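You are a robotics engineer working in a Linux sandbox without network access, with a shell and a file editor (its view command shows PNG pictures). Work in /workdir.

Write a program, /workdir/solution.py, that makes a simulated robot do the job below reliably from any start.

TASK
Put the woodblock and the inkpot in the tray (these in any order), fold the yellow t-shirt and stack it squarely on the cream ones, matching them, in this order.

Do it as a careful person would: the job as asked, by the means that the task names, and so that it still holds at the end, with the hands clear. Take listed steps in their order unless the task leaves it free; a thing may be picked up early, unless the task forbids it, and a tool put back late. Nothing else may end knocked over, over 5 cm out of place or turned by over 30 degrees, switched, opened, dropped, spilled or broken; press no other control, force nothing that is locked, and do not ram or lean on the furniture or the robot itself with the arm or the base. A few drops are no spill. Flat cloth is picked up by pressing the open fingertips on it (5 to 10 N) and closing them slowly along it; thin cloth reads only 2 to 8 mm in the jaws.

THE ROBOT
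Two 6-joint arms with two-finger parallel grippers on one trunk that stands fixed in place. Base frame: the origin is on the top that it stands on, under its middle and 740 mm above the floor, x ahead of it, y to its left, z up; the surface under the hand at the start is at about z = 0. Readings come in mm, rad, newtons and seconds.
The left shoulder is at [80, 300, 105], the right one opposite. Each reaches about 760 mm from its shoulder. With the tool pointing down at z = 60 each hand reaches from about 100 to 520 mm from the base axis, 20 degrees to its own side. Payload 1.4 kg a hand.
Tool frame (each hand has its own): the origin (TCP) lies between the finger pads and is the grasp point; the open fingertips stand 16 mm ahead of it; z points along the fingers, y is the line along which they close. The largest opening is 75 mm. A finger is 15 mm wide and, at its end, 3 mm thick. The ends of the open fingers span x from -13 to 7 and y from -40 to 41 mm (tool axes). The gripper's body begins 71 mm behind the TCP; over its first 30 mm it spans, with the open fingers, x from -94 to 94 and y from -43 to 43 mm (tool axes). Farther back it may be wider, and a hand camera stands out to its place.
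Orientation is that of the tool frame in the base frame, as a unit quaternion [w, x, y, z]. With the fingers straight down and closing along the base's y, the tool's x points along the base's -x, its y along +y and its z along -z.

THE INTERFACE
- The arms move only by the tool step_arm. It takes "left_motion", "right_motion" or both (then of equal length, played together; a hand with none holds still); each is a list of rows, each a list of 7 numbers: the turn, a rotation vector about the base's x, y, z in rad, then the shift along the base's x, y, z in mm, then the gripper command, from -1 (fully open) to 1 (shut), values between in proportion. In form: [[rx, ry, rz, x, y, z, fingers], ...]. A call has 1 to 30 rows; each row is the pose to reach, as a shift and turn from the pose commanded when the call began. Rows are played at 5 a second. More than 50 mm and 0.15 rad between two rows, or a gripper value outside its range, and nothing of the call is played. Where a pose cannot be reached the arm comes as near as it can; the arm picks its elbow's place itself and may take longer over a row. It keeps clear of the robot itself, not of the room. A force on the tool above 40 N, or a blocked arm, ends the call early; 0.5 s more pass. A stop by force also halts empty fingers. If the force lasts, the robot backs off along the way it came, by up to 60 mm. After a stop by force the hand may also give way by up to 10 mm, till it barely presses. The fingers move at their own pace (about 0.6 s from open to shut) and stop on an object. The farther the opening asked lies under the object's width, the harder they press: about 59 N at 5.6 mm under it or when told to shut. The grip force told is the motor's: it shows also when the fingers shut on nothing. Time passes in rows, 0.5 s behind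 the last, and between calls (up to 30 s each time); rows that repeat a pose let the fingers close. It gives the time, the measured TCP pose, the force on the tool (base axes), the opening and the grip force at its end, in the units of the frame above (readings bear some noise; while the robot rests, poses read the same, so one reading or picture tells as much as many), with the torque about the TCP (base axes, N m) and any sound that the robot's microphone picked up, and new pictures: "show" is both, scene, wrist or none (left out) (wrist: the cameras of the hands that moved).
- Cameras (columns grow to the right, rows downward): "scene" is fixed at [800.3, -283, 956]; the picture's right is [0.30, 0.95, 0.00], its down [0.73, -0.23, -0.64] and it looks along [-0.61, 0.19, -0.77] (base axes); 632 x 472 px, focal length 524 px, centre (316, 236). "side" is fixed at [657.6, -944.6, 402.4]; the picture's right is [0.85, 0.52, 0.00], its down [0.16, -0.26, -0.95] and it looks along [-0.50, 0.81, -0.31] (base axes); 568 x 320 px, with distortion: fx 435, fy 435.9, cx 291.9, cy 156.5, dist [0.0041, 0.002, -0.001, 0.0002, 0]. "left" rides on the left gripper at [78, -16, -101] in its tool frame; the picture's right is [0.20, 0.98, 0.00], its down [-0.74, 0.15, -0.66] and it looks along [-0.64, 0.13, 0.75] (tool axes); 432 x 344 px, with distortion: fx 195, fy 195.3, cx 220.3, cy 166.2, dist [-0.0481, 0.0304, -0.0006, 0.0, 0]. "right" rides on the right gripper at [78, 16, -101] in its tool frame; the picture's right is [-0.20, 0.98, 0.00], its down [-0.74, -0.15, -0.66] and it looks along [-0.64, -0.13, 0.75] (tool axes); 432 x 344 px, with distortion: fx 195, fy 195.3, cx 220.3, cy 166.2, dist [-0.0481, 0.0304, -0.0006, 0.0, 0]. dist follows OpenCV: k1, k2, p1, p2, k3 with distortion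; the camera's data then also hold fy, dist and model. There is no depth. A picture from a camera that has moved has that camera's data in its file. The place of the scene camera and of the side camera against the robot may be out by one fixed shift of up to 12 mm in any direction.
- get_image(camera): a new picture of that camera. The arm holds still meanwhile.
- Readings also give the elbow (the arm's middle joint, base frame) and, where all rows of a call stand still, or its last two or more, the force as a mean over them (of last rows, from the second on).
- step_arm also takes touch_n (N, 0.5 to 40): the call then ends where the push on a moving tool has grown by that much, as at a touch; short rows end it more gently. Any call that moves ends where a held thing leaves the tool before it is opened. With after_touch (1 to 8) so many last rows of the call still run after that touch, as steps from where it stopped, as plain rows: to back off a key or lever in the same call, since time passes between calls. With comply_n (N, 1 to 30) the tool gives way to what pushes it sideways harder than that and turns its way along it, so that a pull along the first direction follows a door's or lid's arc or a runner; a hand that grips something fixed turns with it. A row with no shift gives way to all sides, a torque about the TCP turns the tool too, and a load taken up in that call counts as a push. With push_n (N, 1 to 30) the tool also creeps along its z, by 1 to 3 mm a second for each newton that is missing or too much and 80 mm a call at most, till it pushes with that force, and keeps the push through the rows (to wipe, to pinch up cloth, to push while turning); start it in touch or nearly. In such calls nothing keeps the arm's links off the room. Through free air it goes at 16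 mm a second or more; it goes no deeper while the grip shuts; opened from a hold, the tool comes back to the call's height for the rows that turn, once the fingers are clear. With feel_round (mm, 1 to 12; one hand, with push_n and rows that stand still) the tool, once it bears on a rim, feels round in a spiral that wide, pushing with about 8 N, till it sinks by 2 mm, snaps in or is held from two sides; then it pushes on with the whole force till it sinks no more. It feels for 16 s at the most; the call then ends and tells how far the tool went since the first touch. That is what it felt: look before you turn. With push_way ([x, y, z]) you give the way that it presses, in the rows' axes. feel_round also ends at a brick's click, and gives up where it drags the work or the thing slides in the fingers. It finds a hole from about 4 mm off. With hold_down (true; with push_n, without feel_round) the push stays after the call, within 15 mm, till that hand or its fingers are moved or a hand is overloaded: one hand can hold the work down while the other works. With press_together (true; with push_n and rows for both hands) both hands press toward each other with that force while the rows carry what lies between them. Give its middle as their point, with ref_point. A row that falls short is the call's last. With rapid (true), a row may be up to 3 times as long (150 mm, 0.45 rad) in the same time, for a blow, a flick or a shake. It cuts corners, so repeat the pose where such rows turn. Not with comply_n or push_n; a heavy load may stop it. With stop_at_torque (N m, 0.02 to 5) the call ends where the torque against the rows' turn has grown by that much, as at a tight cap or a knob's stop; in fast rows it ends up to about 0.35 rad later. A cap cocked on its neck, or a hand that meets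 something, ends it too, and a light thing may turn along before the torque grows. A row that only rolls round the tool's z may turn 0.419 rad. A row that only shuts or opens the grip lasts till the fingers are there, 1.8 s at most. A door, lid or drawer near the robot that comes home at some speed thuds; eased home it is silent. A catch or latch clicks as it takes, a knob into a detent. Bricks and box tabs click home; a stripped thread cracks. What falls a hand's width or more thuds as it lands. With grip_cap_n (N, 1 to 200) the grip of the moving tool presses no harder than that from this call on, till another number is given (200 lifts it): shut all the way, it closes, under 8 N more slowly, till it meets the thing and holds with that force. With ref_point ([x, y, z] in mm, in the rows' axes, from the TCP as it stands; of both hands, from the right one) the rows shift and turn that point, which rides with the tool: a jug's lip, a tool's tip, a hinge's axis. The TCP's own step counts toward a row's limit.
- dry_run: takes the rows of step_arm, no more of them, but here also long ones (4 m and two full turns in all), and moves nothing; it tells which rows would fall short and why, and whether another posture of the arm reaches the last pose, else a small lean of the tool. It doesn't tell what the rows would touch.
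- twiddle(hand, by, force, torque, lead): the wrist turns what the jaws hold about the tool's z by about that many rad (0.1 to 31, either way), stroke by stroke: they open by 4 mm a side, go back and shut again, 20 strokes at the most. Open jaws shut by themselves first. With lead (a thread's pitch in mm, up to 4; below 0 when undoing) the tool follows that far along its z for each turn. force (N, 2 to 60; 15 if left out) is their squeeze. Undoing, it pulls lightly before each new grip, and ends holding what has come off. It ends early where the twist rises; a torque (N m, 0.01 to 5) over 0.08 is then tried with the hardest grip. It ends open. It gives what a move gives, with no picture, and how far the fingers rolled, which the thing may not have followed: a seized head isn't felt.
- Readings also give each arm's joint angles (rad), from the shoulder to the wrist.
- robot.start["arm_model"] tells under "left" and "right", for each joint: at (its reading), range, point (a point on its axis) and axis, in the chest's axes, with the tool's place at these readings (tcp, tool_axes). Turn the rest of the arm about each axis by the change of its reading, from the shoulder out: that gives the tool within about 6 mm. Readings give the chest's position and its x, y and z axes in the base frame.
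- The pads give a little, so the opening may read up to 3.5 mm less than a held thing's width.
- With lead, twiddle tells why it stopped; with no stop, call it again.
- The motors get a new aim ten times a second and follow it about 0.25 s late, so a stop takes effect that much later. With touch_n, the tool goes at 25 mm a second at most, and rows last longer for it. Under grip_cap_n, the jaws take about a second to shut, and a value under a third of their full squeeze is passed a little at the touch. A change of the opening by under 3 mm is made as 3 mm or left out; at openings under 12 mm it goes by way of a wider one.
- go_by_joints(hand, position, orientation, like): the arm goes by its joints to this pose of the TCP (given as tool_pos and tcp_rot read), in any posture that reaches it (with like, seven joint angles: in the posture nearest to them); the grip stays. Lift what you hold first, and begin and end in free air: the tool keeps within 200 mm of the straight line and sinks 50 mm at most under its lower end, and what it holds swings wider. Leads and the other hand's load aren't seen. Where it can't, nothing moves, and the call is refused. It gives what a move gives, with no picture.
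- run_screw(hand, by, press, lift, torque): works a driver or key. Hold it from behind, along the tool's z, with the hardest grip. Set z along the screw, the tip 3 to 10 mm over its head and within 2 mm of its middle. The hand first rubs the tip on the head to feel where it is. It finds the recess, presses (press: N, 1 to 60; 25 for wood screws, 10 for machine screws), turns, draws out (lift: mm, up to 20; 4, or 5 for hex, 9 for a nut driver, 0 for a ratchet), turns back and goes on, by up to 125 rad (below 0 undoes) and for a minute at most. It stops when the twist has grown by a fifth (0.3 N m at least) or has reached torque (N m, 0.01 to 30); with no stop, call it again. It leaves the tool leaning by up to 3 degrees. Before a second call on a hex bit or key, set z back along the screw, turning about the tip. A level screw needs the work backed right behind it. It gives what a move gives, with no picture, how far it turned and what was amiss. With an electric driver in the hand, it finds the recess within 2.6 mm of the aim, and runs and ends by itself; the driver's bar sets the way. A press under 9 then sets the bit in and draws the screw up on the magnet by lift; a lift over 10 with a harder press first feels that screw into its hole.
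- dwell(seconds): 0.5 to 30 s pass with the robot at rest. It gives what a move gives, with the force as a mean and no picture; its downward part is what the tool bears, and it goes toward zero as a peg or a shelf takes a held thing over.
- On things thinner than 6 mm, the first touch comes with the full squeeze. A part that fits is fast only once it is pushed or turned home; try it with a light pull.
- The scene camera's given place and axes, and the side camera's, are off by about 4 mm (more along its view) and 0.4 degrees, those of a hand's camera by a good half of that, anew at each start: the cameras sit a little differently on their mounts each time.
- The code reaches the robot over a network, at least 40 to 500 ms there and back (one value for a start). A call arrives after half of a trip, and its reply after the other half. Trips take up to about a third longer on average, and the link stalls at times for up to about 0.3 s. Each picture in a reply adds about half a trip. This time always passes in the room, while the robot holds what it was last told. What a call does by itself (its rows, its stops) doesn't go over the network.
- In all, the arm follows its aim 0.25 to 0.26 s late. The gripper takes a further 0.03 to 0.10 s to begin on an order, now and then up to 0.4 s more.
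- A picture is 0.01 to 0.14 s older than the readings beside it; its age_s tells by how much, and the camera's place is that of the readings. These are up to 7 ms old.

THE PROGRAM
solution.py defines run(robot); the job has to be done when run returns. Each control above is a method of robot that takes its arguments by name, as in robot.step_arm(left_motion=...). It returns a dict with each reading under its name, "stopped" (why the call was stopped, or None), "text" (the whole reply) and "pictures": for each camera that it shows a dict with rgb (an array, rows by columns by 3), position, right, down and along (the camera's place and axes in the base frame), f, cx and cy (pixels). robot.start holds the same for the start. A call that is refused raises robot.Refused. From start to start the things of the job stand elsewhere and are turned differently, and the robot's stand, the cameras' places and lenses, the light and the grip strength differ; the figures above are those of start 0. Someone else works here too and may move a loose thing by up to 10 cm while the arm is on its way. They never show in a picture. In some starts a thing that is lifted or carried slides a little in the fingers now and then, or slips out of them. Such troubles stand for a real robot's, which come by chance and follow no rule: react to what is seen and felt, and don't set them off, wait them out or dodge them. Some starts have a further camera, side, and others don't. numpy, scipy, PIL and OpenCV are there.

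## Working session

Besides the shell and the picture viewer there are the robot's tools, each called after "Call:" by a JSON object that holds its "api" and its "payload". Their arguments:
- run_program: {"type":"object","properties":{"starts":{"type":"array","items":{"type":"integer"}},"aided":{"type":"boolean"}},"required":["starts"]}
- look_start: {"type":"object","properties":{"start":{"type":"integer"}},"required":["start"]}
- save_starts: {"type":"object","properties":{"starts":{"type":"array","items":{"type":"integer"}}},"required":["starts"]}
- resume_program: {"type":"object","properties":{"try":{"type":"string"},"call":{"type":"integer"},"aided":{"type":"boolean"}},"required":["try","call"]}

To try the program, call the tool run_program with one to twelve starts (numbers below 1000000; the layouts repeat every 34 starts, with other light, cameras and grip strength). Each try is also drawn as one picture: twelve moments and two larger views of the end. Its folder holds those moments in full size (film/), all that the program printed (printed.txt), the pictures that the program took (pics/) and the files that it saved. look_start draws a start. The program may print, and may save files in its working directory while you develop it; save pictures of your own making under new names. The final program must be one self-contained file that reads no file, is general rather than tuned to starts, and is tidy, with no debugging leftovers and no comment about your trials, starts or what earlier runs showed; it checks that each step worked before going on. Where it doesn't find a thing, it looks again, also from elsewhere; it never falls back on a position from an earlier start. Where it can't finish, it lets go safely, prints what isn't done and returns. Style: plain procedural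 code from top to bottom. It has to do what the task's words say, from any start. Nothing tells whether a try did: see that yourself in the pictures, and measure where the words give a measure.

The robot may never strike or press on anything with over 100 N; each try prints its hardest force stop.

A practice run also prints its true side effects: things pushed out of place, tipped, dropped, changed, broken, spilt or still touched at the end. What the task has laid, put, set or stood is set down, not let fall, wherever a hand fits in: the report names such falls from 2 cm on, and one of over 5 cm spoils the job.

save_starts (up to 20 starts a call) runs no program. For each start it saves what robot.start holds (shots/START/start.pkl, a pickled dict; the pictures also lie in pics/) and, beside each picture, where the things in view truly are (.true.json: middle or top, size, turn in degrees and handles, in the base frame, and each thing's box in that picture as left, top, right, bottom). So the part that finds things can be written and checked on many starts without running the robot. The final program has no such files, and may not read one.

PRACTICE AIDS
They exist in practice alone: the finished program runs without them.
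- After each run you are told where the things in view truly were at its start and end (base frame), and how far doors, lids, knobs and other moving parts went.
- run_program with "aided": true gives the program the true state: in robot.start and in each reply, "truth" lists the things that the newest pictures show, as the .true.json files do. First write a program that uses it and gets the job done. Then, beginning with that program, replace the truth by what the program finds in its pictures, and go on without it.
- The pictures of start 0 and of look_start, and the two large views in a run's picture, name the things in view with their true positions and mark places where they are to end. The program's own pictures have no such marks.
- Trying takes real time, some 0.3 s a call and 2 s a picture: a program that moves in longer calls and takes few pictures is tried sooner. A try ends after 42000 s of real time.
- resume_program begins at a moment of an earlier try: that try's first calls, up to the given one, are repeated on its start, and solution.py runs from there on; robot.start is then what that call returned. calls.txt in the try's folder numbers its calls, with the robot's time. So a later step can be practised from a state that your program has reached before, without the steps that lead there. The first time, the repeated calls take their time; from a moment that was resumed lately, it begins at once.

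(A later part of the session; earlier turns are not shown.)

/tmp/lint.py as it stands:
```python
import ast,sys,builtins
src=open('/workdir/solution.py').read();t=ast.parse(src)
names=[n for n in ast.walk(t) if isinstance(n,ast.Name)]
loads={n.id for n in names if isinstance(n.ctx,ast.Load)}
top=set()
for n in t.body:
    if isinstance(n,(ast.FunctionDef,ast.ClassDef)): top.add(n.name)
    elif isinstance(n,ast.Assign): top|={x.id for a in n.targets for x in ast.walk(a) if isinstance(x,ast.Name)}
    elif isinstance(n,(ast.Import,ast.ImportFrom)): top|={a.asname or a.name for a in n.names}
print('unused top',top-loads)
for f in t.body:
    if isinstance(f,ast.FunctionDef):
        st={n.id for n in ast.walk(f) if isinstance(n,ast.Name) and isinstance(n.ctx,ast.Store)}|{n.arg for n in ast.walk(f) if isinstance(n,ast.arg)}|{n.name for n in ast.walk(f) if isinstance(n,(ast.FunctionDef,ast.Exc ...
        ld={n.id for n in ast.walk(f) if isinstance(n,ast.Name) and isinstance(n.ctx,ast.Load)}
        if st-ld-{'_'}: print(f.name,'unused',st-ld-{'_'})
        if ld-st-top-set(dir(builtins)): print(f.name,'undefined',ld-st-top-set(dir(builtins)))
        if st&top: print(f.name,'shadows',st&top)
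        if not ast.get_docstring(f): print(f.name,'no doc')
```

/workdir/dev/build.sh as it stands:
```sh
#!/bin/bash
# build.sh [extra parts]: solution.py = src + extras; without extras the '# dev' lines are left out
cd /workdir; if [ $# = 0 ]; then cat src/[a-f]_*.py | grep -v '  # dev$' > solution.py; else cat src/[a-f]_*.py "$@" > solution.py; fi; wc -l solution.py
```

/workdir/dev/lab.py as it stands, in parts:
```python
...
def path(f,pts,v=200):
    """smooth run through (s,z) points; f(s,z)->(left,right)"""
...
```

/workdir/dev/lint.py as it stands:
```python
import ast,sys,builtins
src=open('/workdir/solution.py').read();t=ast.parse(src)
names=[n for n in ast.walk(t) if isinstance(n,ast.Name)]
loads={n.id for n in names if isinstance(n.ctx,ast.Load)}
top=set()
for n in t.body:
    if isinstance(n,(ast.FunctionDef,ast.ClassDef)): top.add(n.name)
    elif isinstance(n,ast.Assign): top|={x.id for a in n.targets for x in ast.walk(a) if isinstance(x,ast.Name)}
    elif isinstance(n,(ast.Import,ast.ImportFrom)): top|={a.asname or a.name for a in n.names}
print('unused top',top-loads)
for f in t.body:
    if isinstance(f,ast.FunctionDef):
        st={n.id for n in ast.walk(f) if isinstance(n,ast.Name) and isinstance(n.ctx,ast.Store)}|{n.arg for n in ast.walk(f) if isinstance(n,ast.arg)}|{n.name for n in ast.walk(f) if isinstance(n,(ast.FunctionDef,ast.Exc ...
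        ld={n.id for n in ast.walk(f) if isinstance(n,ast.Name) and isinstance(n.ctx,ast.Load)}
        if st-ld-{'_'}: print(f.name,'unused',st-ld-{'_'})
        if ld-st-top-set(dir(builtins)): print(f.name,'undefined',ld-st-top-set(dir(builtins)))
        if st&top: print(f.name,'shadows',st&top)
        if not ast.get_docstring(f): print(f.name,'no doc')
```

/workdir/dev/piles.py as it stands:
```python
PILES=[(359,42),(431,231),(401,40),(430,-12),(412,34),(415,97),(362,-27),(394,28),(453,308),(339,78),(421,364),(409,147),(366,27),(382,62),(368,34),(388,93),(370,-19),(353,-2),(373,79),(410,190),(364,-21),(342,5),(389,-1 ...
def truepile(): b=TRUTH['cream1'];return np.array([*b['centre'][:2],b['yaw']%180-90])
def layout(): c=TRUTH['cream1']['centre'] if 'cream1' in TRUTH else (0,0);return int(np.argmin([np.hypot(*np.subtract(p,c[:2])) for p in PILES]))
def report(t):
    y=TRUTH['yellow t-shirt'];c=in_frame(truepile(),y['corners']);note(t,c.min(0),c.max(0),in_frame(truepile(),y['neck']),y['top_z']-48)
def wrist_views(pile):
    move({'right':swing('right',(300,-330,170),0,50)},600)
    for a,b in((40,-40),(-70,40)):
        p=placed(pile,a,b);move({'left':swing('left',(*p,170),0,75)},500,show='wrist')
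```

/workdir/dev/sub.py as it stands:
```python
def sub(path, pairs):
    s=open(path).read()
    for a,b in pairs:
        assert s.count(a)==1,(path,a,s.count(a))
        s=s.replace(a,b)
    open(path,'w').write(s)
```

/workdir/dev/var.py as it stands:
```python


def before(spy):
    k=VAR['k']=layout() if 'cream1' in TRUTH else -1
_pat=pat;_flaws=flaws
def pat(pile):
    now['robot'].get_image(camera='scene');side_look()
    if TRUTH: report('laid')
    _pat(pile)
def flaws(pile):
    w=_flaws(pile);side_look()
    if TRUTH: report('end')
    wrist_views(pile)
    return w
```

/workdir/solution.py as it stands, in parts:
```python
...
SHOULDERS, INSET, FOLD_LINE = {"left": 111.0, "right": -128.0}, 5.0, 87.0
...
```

```bash
cd /workdir; cat src/e_shirt.py src/f_run.py
```

```text
# ---------------------------------------------------------------- the shirt

# From the shirt's middle: where its shoulders are held (and how far inside its edge), and the line of the left fold.
SHOULDERS, INSET, FOLD_LINE = {"left": 111.0, "right": -128.0}, 5.0, 87.0
# The halved shirt: its length, how far from its ends the hands take it, and how far to the pile's right it lies.
LENGTH, FROM_END, SHIFT = 228.0, {"left": 27.0, "right": 79.0}, 42.0
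# The hands' way that halves the shirt: how far beyond the collar's place, how high above the pile, what share
# of HEM_LAG the right hand stays behind, and what share of HEM_SLANT both keep to the left.
HALVING = [(70, 420, 1, 1), (170, 370, 1, 0.7), (258, 307, 1, 0.2), (266, 228, 0.3, 0), (256, 217, 0.3, 0)]
HEM_LAG, HEM_SLANT = 45.0, 35.0
# The hands' way that folds the sides: how far left of the pile's middle, how high above it, and the left one's lag.
FOLDING = [(60, 372, 16), (40, 295, 16), (-106, 162, 8), (-101, 154, 8), (61, 28, 0), (71, 12, 0)]
LAST_HOLD = FOLDING[-1][0]
# How many times more a hand sags when it is held high than when it presses on the pile, and how far above its
# fingertips the joint is at which it droops.
SAG, DROOP_LEVER = {"left": 1.8, "right": 2.8}, 230.0
# The heading along which the cuff that is taken sticks out of the heap.
SLEEVE_HEADING = 108.0


def see_shirt(frame, length, width, z):
    """A map of the shirt, which is expected in or near this rectangle."""
    for camera in views(frame, length, width, z):
        shirt = shirt_map(camera, z)
        if (shirt > 0).sum() > 1000:
            return shirt
    raise Trouble("the shirt is nowhere to be seen")


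def find_cuff():
    """The end of the heap's sleeve that lies toward the left arm."""
    heap = GRID[shirt_map(now["overview"], 20) > 0]
    if len(heap) < 1000:
        heap = GRID[see_shirt(BASE["right"] + [240, -150, 0], 400, 600, 20) > 0]
    return end_of(see_shirt((*heap.mean(0), 0), 300, 340, 3), SLEEVE_HEADING, 32)


def take_cuff():
    """Pinches the middle of that sleeve's cuff with the right hand. Returns where."""
    for _ in range(3):
        expected = find_cuff()
        yaw = min(15, radial("right", expected) + 80)
        leans = hover({"right": expected}, {"right": [(yaw, 0)]}, 0, 34)
        corner = end_of(shirt_map(look("right"), 3), SLEEVE_HEADING, 32, expected)
        if corner is not None and np.linalg.norm(corner - expected) < 45:
            cuff = corner + 20 * unit(SLEEVE_HEADING + 97)
            pinch({"right": cuff}, 0, leans, 34, (1.5, 9), 8, {"right": [-8 * unit(SLEEVE_HEADING)] * 2})
            return cuff
    raise Trouble("the sleeve is not to be seen")


def drag_out(pile):
    """Drags the heap by its sleeve till it lies beside the pile, which draws the collar and the shoulders out.

    Returns the frame in which the collar is to be expected.
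    """
    cuff, yaw = take_cuff(), here("right")[3]
    # A heap near the robot is first drawn outward, so that the right hand finds room at its shoulder.
    outward = max(270 - cuff[0], 0)
    beside_pile = np.clip(placed(pile, -70, -76)[1] - 0.2 * outward, -96, max(cuff[1] + 290, -40))
    end = np.array([372 + 0.27 * outward, max(beside_pile, cuff[1] + 220)])
    first = cuff + 60 * unit(95 if cuff[0] > 230 or cuff[1] > -300 else 50)
    second = (335 + 0.66 * outward, max(first[1] + 30, end[1] - 178 - 0.15 * outward))
    # The sleeve stays taut as it comes down, so that its cuff does not fall on the shoulder.
    low, last_leg = 16 + np.clip(in_frame(pile, end)[1] + 180, 0, PILE_TOP), unit(58)
    spots = [(*first, 190), (*second, 145), (*(end - 80 * last_leg), 128), (*(end - 28 * last_leg), low + 40),
             (*end, low)]
    # On its way the hand turns as far as its wrist allows, which takes the twist out of the sleeve.
    way = [(*cuff, 190, yaw)] + [(*spot, min(radial("right", spot) + 108, yaw + 170)) for spot in spots]
    aside = [here("left"), here("left"), (290, max(end[1] + 270, 220), 170, 0)]
    carry({"right": way, "left": aside}, 250, leans=upright("right", way[-1]))
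    let_go(["right"], 40)
    return np.array([*end, 0]) - [150, 175, 6] + outward * np.array([-0.25, 0.25, -0.14])


def see_collar(guess):
    """The frame of the collar, which is expected near guess."""
    for camera in views((*placed(guess, 70, 0), guess[2]), 240, 460, 4):
        misfit, collar = find_collar(shirt_map(camera, 4), guess, np.array([50, 50, 22]), (-128, 128), 12)
        now.setdefault("notes", []).append(("collar1", misfit, collar, guess))  # dev
        if misfit < 6:
            return collar
    raise Trouble("the collar is not to be seen")


def shoulder_point(collar, across):
    """A point just inside the shirt's upper edge, so far from its middle, and the heading from the edge inward."""
    inward = collar[2] - np.sign(across) * 25
    return placed(collar, np.interp(abs(across), EDGE_ACROSS, EDGE_BELOW), across) + INSET * unit(inward), inward


def aim_at_shoulder(hand, collar, pile):
    """Where to pinch a shoulder, as the hand that hovers over it sees it."""
    camera = look(hand)
    shirt = shirt_map(camera, 4) * (np.linalg.norm(GRID - tip_of(hand)[:2], axis=-1) < 125)
    shirt = np.where(behind_pile(camera, pile), np.maximum(shirt, 0), shirt)
    closer = find_collar(shirt, collar, np.array([17, 17, 5]), (-125, 125), 4.5)[1]
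    now.setdefault("notes", []).append(("collar2", 0, in_frame(collar, closer)))  # dev
    return inside_edge(shirt, *shoulder_point(closer, SHOULDERS[hand]), INSET, 20)


def halving_way(hand, target, taut, droop):
    """A hand's waypoints from where the shirt hangs to where its collar lies at target; taut parts the hands."""
    # The hem hangs narrower than it is, and its right part touches down later, beside the pile.
    outward, lag = (1, 0) if hand == "left" else (-1, HEM_LAG)
    below, across = shoulder_point((0, 0, 0), SHOULDERS[hand])[0] + [0, outward * taut]
    first = max(10 - lag, reach(target - [0, 0, 90], hand, -across - HEM_SLANT, 225))
    path = [(first, HEM_SLANT, 495 - below), (first, HEM_SLANT, 440 - below)]
    path += [(max(along - behind * lag, first + 45), slant * HEM_SLANT, height - below)
             for along, height, behind, slant in HALVING]
    path += [(below + 18, 0, 28), (below, 0, 8)]
    path = [np.add(spot, [0, *allowance(droop, spot[2])]) for spot in path]
    return [(*placed(target, along, across + aside), PILE_TOP + height) for along, aside, height in path]


def take_shoulders(collar, target, pile, droops):
    """Pinches both shoulders, with yaws that also serve for laying the shirt down with its collar at target."""
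    points, yaws, nudges = {}, {}, {}
    for hand, across in SHOULDERS.items():
        points[hand], inward = shoulder_point(collar, across)
        hanging, *_, end = halving_way(hand, target, 0, droops[hand])
        yaws[hand] = []
        for yaw, cost in yaws_for(hand, points[hand], inward + 10 * (hand == "left"), 25):
            later = yaw + target[2] - collar[2]
            strain = arm_shape(hand, np.array(hanging), attitude(later, LEANS[:, None], SWAYS))[0].min()
            yaws[hand].append((yaw, cost + max(strain - 1, 0) / 2 + grip_options(hand, end, [(later, 0)])[0][0]))
        to_neck = unit(heading_of(collar[:2] - points[hand]))
        nudges[hand] = (5 * to_neck + 7 * unit(inward), 8 * to_neck - 4 * unit(inward))
    # Close beside the pile, the open fingers hover higher.
    leans = hover(points, yaws, np.clip(in_frame(pile, points["left"])[1] + PILE_WIDTH / 2 + 45, 0, 25), 60)
    pinch({hand: aim_at_shoulder(hand, collar, pile) for hand in HANDS}, 0, leans, 28, (1.1, 3.6), 8, nudges)


def halve(target, droops):
    """Hangs the shirt from its shoulders and lays it down, its collar at target and its lower half under its chest.

    Returns the frame in which the collar has been laid.
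    """
    line = tip_of("left") - tip_of("right")
    places = {hand: shoulder_point((0, 0, 0), across)[0] for hand, across in SHOULDERS.items()}
    between = places["left"] - places["right"]
    taut = (np.linalg.norm(line[:2]) - np.linalg.norm(between)) / 2 + 2
    ways = {}
    for hand in HANDS:
        yaw = here(hand)[3] + target[2] + heading_of(between) - heading_of(line)
        path = [(*spot, yaw) for spot in halving_way(hand, target, taut, droops[hand])]
        ways[hand] = [tip_of(hand) + [0, 0, 90], (370, tip_of(hand)[1], 440), (340, path[0][1], path[0][2])] + path
    leans = best_grips({hand: grip_options(hand, way[-2][:3], [(way[-2][3], 0)]) for hand, way in ways.items()})[2]
    carry({hand: ways[hand][:4] for hand in HANDS}, 300, wait=3)
    carry({hand: ways[hand][4:-3] for hand in HANDS}, 200, wait=1)
    carry({hand: ways[hand][-3:-1] for hand in HANDS}, 200, leans=leans)
    carry({hand: ways[hand][-1:] for hand in HANDS}, 100, leans=leans)
    tips = {hand: tip_of(hand)[:2] - droops[hand] * unit(target[2] + 90) for hand in HANDS}
    heading = heading_of(tips["left"] - tips["right"]) - heading_of(between)
    collar = np.mean([placed((*tips[hand], heading), *-places[hand]) for hand in HANDS], 0)
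    let_go(HANDS, 34)
    return np.append(collar, heading)


def halved_length(collar):
    """How far from its collar the halved shirt's fold lies."""
    shirt = see_shirt((*placed(collar, LENGTH / 2, 0), collar[2]), 280, 360, PILE_TOP + 10)
    lengths = [320 - edge_along(shirt, placed(collar, 320, across), collar[2] + 180, 200) for across in (0, 60, 90)]
    now.setdefault("notes", []).append(("lengths", lengths, collar))  # dev
    length = np.nanmedian(lengths + [LENGTH])
    if abs(length - LENGTH) > 65:
        raise Trouble("the shirt has not come to lie in half")
    return length


def take_side(collar, length, pile, droops):
    """Pinches the halved shirt through all its layers on the line of its left fold.

    Returns the frame of its middle, and how far each hand sags, as told by the height that it reads on the pile.
    """
    ends, sags = [], {}
    for hand, end, inward, inset, least in (("left", length, -1, 27, 3.0), ("right", 0, 1, 52, 3.8)):
        point = placed(collar, end + inward * FROM_END[hand], FOLD_LINE + droops[hand])
        leans = hover({hand: point}, {hand: yaws_for(hand, point, collar[2] + 90, 15)}, PILE_TOP, 60, right=18)
        closer = inside_edge(shirt_map(look(hand), PILE_TOP + 10), point, collar[2] + 90 - 90 * inward, inset, 22)
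        now.setdefault("notes", []).append(("aim", hand, in_frame(collar, point), in_frame(collar, closer)))  # dev
        point += 0.8 * (closer - point)
        ends.append(in_frame(collar, point)[0] - inward * FROM_END[hand])
        # The fingers must not press on the rounded end of the pile.
        point -= max(in_frame(pile, point)[0] - PILE_LENGTH / 2 + 22, 0) * unit(collar[2])
        # Only fingers that press alike take the lowest layers with them.
        pinch({hand: point}, PILE_TOP + allowance(droops[hand], 0)[1], leans, 60, (least, 60), 10,
              {hand: [12 * inward * unit(collar[2])] * 2}, np.append(unit(collar[2]), 0) * droops[hand] / DROOP_LEVER)
        sags[hand] = SAG[hand] * np.clip(tip_of(hand)[2] - PILE_TOP - 6, -4, 11)
    now.setdefault("notes", []).append(("sags", sags))  # dev
    return np.array([*placed(collar, np.mean(ends), 0), collar[2]]), sags


def fold_sides(middle, pile, droops, sags):
    """Hangs the halved shirt from the line of its left fold and lays it on the pile, both sides under its middle."""
    ways = {}
    # The end without the sleeve touches down later, so its hand stays behind the other.
    for hand, taut, lags in (("left", 2, True), ("right", -8, False)):
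        along, held = in_frame(middle, tip_of(hand))
        spots = [(*placed(middle, along, held - aside), height) for aside, height in ((20, 100), (50, 300))]
        spots += [(*placed(pile, along + taut, across + lag * lags + allowance(droops[hand], height)[0]), height)
                  for across, height, lag in FOLDING]
        yaw = here(hand)[3] + pile[2] - middle[2]
        ways[hand] = [(x, y, PILE_TOP + height + allowance(sags[hand], height)[1], yaw) for x, y, height in spots]
    # The right hand ends upright; the left one makes room.
    leans = upright("right", ways["right"][-1])
    carry({hand: ways[hand][:3] for hand in HANDS}, 250, wait=5)
    carry({hand: ways[hand][3:5] for hand in HANDS}, 200, wait=1)
    carry({hand: ways[hand][5:7] for hand in HANDS}, 200, leans=leans)
    carry({hand: ways[hand][7:] for hand in HANDS}, 100, leans=leans)
    let_go(HANDS, 24)


def pat(pile):
    """Presses the loops of the folds flat, all round the stack."""
    half = [(-50, 68), (20, 68), (84, 68), (84, 22)]
    spots = [placed(pile, along, side * across) for side in (1, -1) for along, across in half[::side]]
    for hand in HANDS:
        mine = [spot for spot in spots if (hand == "left") == (np.linalg.norm(spot - BASE["left"][:2]) < 530)]
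        if mine:
            hover({hand: mine[0]}, {hand: [(radial(hand, mine[0]), 0)]}, PILE_TOP + 30, 30)
            move({hand: [(*spot, PILE_TOP + height, radial(hand, spot))
                         for spot in mine for height in (66, 8, 8, 8, 66, 66)]}, 350)


def flaws(pile):
    """What is seen to be wrong with the folded shirt's outline, in words; empty if it is neat."""
    camera = clear_view(pile, 330, 300, PILE_TOP + 6)
    shirt = np.minimum(shirt_map(camera, PILE_TOP + 6), shirt_map(camera, PILE_TOP + 20))
    points = in_frame(pile, GRID[shirt > 0])
    if len(points) < 2000:
        return ["it is not seen on the pile"]
    low, high = np.percentile(points, [0.1, 99.9], axis=0)
    size = np.array([PILE_LENGTH, PILE_WIDTH])
    fill = cv2.contourArea(cv2.convexHull(points.astype(np.float32))) / np.prod(high - low)
    now.setdefault("notes", []).append(("outline", low, high, fill * 100))  # dev
    checks = {"its size is not that of the pile": abs(high - low - size).max() > 25,
              "its edges are not those of the pile": max(abs(low + size / 2).max(), abs(high - size / 2).max()) > 25,
              "it is not square": fill < 0.84}
    return [words for words, wrong in checks.items() if wrong]


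def sight_pile(pile):
    """Each hand looks at the pile's corner where it will lay the shirt.

    Returns how far the scene camera is out, and how far each hand droops; only the right one reaches far for it.
    """
    errors = {}
    for hand, along in (("left", 80), ("right", -60)):
        point = placed(pile, along, LAST_HOLD)
        yaws = yaws_for(hand, point, pile[2] + 90, 15)
        if grip_options(hand, (*point, PILE_TOP + 18), yaws)[0][0] < 2:
            hover({hand: point}, {hand: yaws}, PILE_TOP - 18, 75)
            error = in_frame(pile, pile_beside(hand, pile))
            now.setdefault("notes", []).append(("sight", hand, error, pile.copy()))  # dev
            errors |= {hand: error} if np.linalg.norm(error) < {"left": 55, "right": 80}[hand] else {}
    left = errors.get("left", errors.get("right", np.zeros(2)) / 2)
    more = np.clip(errors.get("right", left) - left, -20, 42)
    shift = placed(pile, *(0.9 * left + more * [0.25, 0.1])) - pile[:2]
    return np.append(shift, 0), {"left": 0, "right": 0.9 * more[1]}


# ---------------------------------------------------------------- the board that bears the tray and the pile

# How far from the tray the loaded board balances when it is pushed.
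BALANCE, BALANCE_WITH_SHIRT = 104.0, 122.0


def survey(tray):
    """Looks over the board round this frame. Returns the frames of the tray and the pile."""
    now["overview"] = clear_view((*placed(tray, 130, 60), 0), 380, 420, 30)
    seen = find("tray", now["overview"])
    tray = now["tray"] = locate("tray", tray, 200, 300) if seen is None else seen
    pile = find("pile", now["overview"], (placed(tray, 190, 0), 150))
    return tray, locate("pile", (*placed(tray, 190, 0), 0), 300, 300) if pile is None else pile


def board_under(tray, balance):
    """The board's frame, at the point where it balances."""
    return np.array([*placed(tray, balance, 0), tray[2]])


def push_board(board, goal, extra):
    """Pushes the board by its side with shut fingers, one stroke toward goal and extra beyond. Returns that stroke."""
    along, across = in_frame(board, goal)
    way, whole = np.sign(across), abs(across) + extra
    length = whole / np.ceil(whole / 125)
    forward = np.clip(along / abs(across), -0.27, 0.27) * unit(board[2]) + way * unit(board[2] + 90)
    # The board goes only a little slantwise, so on a long way it is steered toward its goal.
    bearing = wrap(heading_of(goal[:2] - board[:2]) - 90 * way)
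    heading = goal[2] + np.clip(np.clip(goal[2], bearing - 5, bearing + 5) - goal[2], -whole / 25, whole / 25)
    steer = np.clip(280 * (heading - board[2]) / length, -10, 22)
    touch = placed(board, way * steer, 0) - BOARD_WIDTH / 2 * forward
    corners = touch + np.outer([-52, 0, length, length - 28], forward)
    # The hand is tilted away from the pile, and its fingertips glide on the table.
    poses = list(product(HANDS, (0, -10, 10, 20)))
    costs = [abs(lean) / 50 + sum(arm_shape(hand, tip, attitude(board[2], lean, 15 * way))[0]
                                  for tip in at_height(corners[::2], HOVER)) for hand, lean in poses]
    hand, lean = poses[np.argmin(costs)]
    axes = attitude(board[2], lean, 15 * way)
    way_in = swing(hand, (*corners[0], 110), board[2], 0) + [(*corners[0], PILE_TOP + 15)]
    move(giving_way({hand: way_in}), 500, {hand: lean})
    play(soften({hand: [(tip, axes, 0) for tip in at_height([corners[0]] * 5, [50, 36, 24, 13, 5])]}))
    is_down = tip_of(hand)[2] < 20 and not now["stopped"]
    if is_down:
        legs = [np.linspace(a, b, count) for a, b, count in zip(corners, corners[1:], (5, int(length / 7) + 2, 3))]
        spots = at_height(np.vstack([corners[0], *legs]), tip_of(hand)[2])
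        play({hand: [(tip, tool_axes(hand), 0) for tip in spots]}, push_n=1, push_way=[0, 0, -1])
    play({hand: [(tip_of(hand) + [0, 0, rise], tool_axes(hand), rise / 2) for rise in (15, 45)]})
    now.setdefault("notes", []).append(("push", hand, lean, min(costs), length * forward))  # dev
    return length * forward * is_down


def slide_board(tray, balance, may_overshoot=False):
    """Slides the board till the tray on it stands at this frame."""
    goal, board = board_under(tray, balance), board_under(now["tray"], balance)
    extra, first = 14, in_frame(board, goal)[1]
    for _ in range(10):
        lack = in_frame(board, goal)[1]
        if abs(lack) < 20 or may_overshoot and lack * first < 0:
            return
        stroke = push_board(board, goal, extra)
        now["tray"] = locate("tray", now["tray"] + [*stroke, 0], 140, 260)
        before, board = board, board_under(now["tray"], balance)
        # The fingers fall short by about as much on each stroke.
        extra = np.clip(np.linalg.norm(stroke) - abs(in_frame(before, board)[1]), 0, 60)
        now.setdefault("notes", []).append(("slid", in_frame(board, goal), board[2] - goal[2]))  # dev
    raise Trouble("the board does not slide to its place")


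def bring_near(frames, room):
    """Slides the board, by room at most, till the right hand reaches across the pile, the first of the frames on it.

    Returns these frames as they lie then.
    """
    slant = np.clip(-10, frames[0][2] - 12, frames[0][2])
    lack = min(room, -reach(np.append(placed(frames[0], -42, 68), slant), "right", 0, 485))
    if lack < 45:
        return frames
    before = now["tray"] = locate("tray", now["tray"], 140, 240)
    slide_board(before + [*(lack * unit(slant - 90)), 0], BALANCE, may_overshoot=True)
    return [np.append(placed(now["tray"], *in_frame(before, frame)), frame[2] + now["tray"][2] - before[2])
            for frame in frames]


# ---------------------------------------------------------------- the job

def put_down():
    """Lowers whatever the hands still hold onto what lies below, and lets go."""
    ways = {}
    for hand in filter(holds, HANDS):
        along, across = in_frame(now["tray"], tip_of(hand))
        low = 15 + (abs(across) < 130) * (PILE_TOP if along > 60 else TRAY_FLOOR)
        ways[hand] = [(*tip_of(hand)[:2], min(tip_of(hand)[2], low))]
    if ways:
        move(ways, 150)
        let_go(ways, 65)


def stack_shirt(tray, pile):
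    """Folds the shirt in half and then on both sides, on the pile; a far board is moved over for that, and back."""
    room = -in_frame(tray, find_cuff())[1] - BOARD_WIDTH / 2 - 195
    try:
        bring_near([pile], room)
        pile = survey(now["tray"])[1]
        shift, droops = sight_pile(pile)
        tray, pile, now["tray"], now["scene shift"] = tray + shift, pile + shift, now["tray"] + shift, shift
        target = np.append(placed(pile, -LENGTH / 2 - 10, -SHIFT), pile[2])
        now.setdefault("notes", []).append(("target", target, PILE_TOP, 1))  # dev
        take_shoulders(see_collar(drag_out(pile)), target, pile, droops)
        pile, collar = bring_near([pile, halve(target, droops)], np.inf)
        middle, sags = take_side(collar, halved_length(collar), pile, droops)
        fold_sides(middle, pile, droops, sags)
        pat(pile)
        wrong = flaws(pile)
    finally:
        put_down()
        slide_board(tray, BALANCE_WITH_SHIRT)
    if wrong:
        raise Trouble(f"the shirt is not neat: {', '.join(wrong)}")


def run(robot):
    """Does the job, or prints what is left of it."""
    now.update(robot.start, robot=robot, scene=robot.start["pictures"]["scene"], opening=dict.fromkeys(HANDS, 75.0))
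    now["table"] = {name: table_hues(robot.start["pictures"][name]) for name in ("scene", *HANDS)}
    now["scene shift"] = np.zeros(3)
    left_to_do = ["put the inkpot in the tray", "put the woodblock in the tray", "fold and stack the shirt"]
    try:
        tray = find("tray", look("scene"))
        pile = survey(locate("tray", np.array([250, 100, 0]), 300, 600) if tray is None else tray)[1]
        across = -40
        for name in ("inkpot", "woodblock"):
            across = np.copysign(40, -stow(name, across, pile))
            left_to_do.pop(0)
        play({"left": [(tip_of("left") + [0, 0, 10], tool_axes("left"), 60)]}, grip_cap_n=200)
        stack_shirt(*survey(now["tray"]))
    except (Trouble, robot.Refused) as trouble:
        put_down()
        print(f"Stopped: {trouble}. Not done: {'; '.join(left_to_do)}.")
```

```bash
cd /workdir; cat dev/t59.py; python3 dev/t59.py 020 021 022 023 2>&1 | tail -70
```

```text
"""where the collar ends up across the packet"""
import sys;sys.path.insert(0,'/workdir/dev')
from ctx import *
np.set_printoptions(precision=0,suppress=True,linewidth=220,legacy='1.25')
g=parts('a','b','c','e');globals().update({k:v for k,v in g.items() if k[0]!='_'});rows=[]
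for d in sorted(x for r in sys.argv[1:] for x in glob.glob('/workdir/runs/0%s_start*'%r)):
    run=int(d.split('/')[-1][:3]);i=int(d.split('start')[-1]);L=util.log(run,i);N=lambda k:[x for e in L for x in e.get('notes',[]) if x[0]==k]
    def tips(n):
        for e in L[:n+1]: now.update({k:v for k,v in e['r'].items() if k!='cams'})
        return {h:tip_of(h) for h in HANDS}
    def pile(n): return pose([x for e in L[:n+1] for x in e['r'].get('truth') or [] if x['name'].startswith('folded') and x['centre'][2]>30][-1])
    H=[n for n,e in enumerate(L) if e['tag']=='halve.carry' and 'left_tool_pos' in e['r']]
    k=[n for n,e in enumerate(L) if n>H[-1] and e['tag'].startswith(('halved_length','take_side')) and util.yel(e)][0];P=pile(k);nk=in_frame(P,util.yel(L[k])['neck']);col=N('lengths')[0][2]
    f=[n for n,e in enumerate(L) if e['tag']=='fold_sides.carry' and 'left_tool_pos' in e['r']];t=tips(f[0]-1);q=tips(f[-1]);S={x[1]:x[2] for x in N('sight')};E=N('end')[0];O=N('outline')[0]
    dr=S['right'][1]-S['left'][1] if len(S)==2 else 0
    k=[n for n,e in enumerate(L) if e['tag'].startswith('flaws') and util.yel(e)][0];y=util.yel(L[k]);c=in_frame(pile(k),y['corners']);near=c[c[:,0]<0][:,1];far=c[c[:,0]>0][:,1]
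    rows.append([run,i,dr,nk[1],in_frame(P,col)[1],in_frame(P,t['right'])[1],in_frame(P,t['left'])[1],in_frame(P,q['right'])[1],in_frame(P,q['left'])[1],E[3][1],near.min(),near.max(),far.min(),far.max(),in_frame(pile(k),y['centre'])[1],O[1][1],O[2][1],E[3][0],O[1][0],O[2][0]])
R=np.array(rows);print(*['%5s'%x for x in 'run i droop neck est pickR pickL endR endL NECK nearR nearL farR farL mid seenR seenL nAlng seen0 seen1'.split()])
for r in R[R[:,0]==R[-1,0]]: print(*['%5.0f'%x for x in r])
for run in np.unique(R[:,0]):
    Q=R[(R[:,0]==run)&~np.isin(R[:,1],(281,330,333,337,349))];print(*['%5.0f'%x for x in Q.mean(0)]);print(*['%5.0f'%x for x in Q.std(0)])
  run     i droop  neck   est pickR pickL  endR  endL  NECK nearR nearL  farR  farL   mid seenR seenL nAlng seen0 seen1
Traceback (most recent call last):
  File "/workdir/dev/t59.py", line 19, in <module>
    for r in R[R[:,0]==R[-1,0]]: print(*['%5.0f'%x for x in r])
               ~^^^^^
IndexError: too many indices for array: array is 1-dimensional, but 2 were indexed
```

```bash
cd /workdir; python3 dev/t59.py 20 21 22 23 2>&1 | tail -30
```

```text
  run     i droop  neck   est pickR pickL  endR  endL  NECK nearR nearL  farR  farL   mid seenR seenL nAlng seen0 seen1
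   23   344    -7   -37   -46    36    43    61    68    11   -93    87   -88    67    -6   -98    92  -102  -104   118
   23   347    26   -37   -43    69    46    95    74    13   -76   101   -70    97    11   -85   103  -110  -107   107
   23   349    -4   -37   -51    23    36    58    63    21   -83    97   -93   145     9   -99   108   -92  -111   103
   23   350     0   -49   -30    64    50    78    76    -5   -83    97   -73    82     9   -87   101  -115  -118   100
   23   351    32   -35   -45    61    43    96    66    21   -76    97   -76    73     2   -95    96  -108  -113   120
   23   353    17   -47   -39    71    45    90    75    13   -82    97   -90    84    -4  -102    96  -113  -119   115
   23   359    19   -37   -32    74    47    94    73    16   -78    97   -89    74    -5  -106   104  -110  -112   120
   23   362   -11   -46   -41    27    40    60    68    11   -84    66   -75    53    -3   -92    93  -112  -115   104
   23   364     4   -45   -40    51    40    72    71     5   -72    84   -83    74    -3   -90    97  -111  -130   135
   23   367    33   -49   -44    68    35    97    64    10   -70    93   -69    69    -1   -85    93  -107  -111   124
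   23   369     6   -40   -46    58    47    74    75    16   -79    90   -78    91     3   -99   101   -97  -103   115
   23   371    24   -42   -41    68    46    94    72     7   -68    97   -86    86     3   -97    95  -101  -113   105
   20   285     1   -48   -40    49    43    69    67    -5   -83    84   -89    78    -6   -97    87   -98  -103   117
    0     9     9     4     8    14     7    10     7     9     8     6    13    11     7     7     7     9     6    10
   21   321     0   -44   -44    45    41    69    71     1   -81    88   -75    86     3   -89    95  -108  -110   109
    0     9    11     4     6    15     6     9     4     8    12     8     9    12     4     6     5    11     9     8
   22   328     2   -47   -47    41    36    66    67     1   -89    89   -88    84    -0   -93    98  -102  -111   115
    0    15     7     7     7     7     5     7     7    12     6     9    10     9     6     8     6    10     8     8
   23   358    13   -42   -41    59    44    83    71    11   -78    91   -80    77     1   -94    97  -108  -113   115
    0     9    15     5     5    14     4    14     4     7     7    10     7    12     5     7     4     5     7    10
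```

```bash
cd /workdir; python3 - <<'E'
import sys;sys.path.insert(0,'dev')
from sub import sub
sub('src/e_shirt.py',[('"right": -128.0}, 5.0, 87.0','"right": -128.0}, 5.0, 90.0')])
E
cat dev/chk.sh; dev/build.sh dev/spy.py dev/piles.py dev/var.py; N="push slid" timeout 550 dev/chk.sh "7 19" "27 4" 2>&1 | tail -40
```

```text
#!/bin/bash
# chk.sh "starts a" "starts b": planner check without cloth
S='SET="find_collar=lambda s,g,d,h,b:(1,g);inside_edge=lambda s,p,i,n,d:p;flaws=lambda p:[];end_of=lambda s,h,r,n=None:np.array(TRUTH[\"yellow t-shirt\"][\"own_corners\"][2][:2])+[-5,12.]"'
NOCLOTH=1 dev/pair.sh "$S" "$1" "$S" "$2"
1316 solution.py
start 7 time 115.1 calls 52 cpu 8.9 {('take_side.hover', 'right', 'jump'): 0.62} 

start 19 time 162.5 calls 73 cpu 10.1 {} 
('push', 'left', 0, 0.0012500000000000002, array([-15.2, -86.3])) ('slid', array([ -5.8, -64.7]), 0.0) ('push', 'left', 0, 0.0012500000000000002, array([-11.4, -63.9])) ('slid', array([1.3, 7.6]), 0.0) ('push', 'right', 0, 0.0012500000000000002, array([16.2, 90.1])) ('slid', array([20.5, 55.6]), 6.0) ('push', 'right', 0, 0.0012500000000000002, array([14. , 55.9])) ('slid', array([ 3.4, -8.9]), 6.0)
start 27 time 115.7 calls 52 cpu 8.5 {} 

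start 4 time 115.1 calls 52 cpu 8.3 {} 
```

```bash
cd /workdir; dev/build.sh; python3 dev/lint.py; awk 'length>120' solution.py; grep -n "dev\b\|notes\|open(" solution.py; python3 -c "import ast;ast.parse(open('solution.py').read());import solution;print('ok')"; rm -rf __pycache__; cp -r src dev/src024; cp solution.py dev/clean024.py
```

```text
1233 solution.py
unused top {'run'}
ok
```

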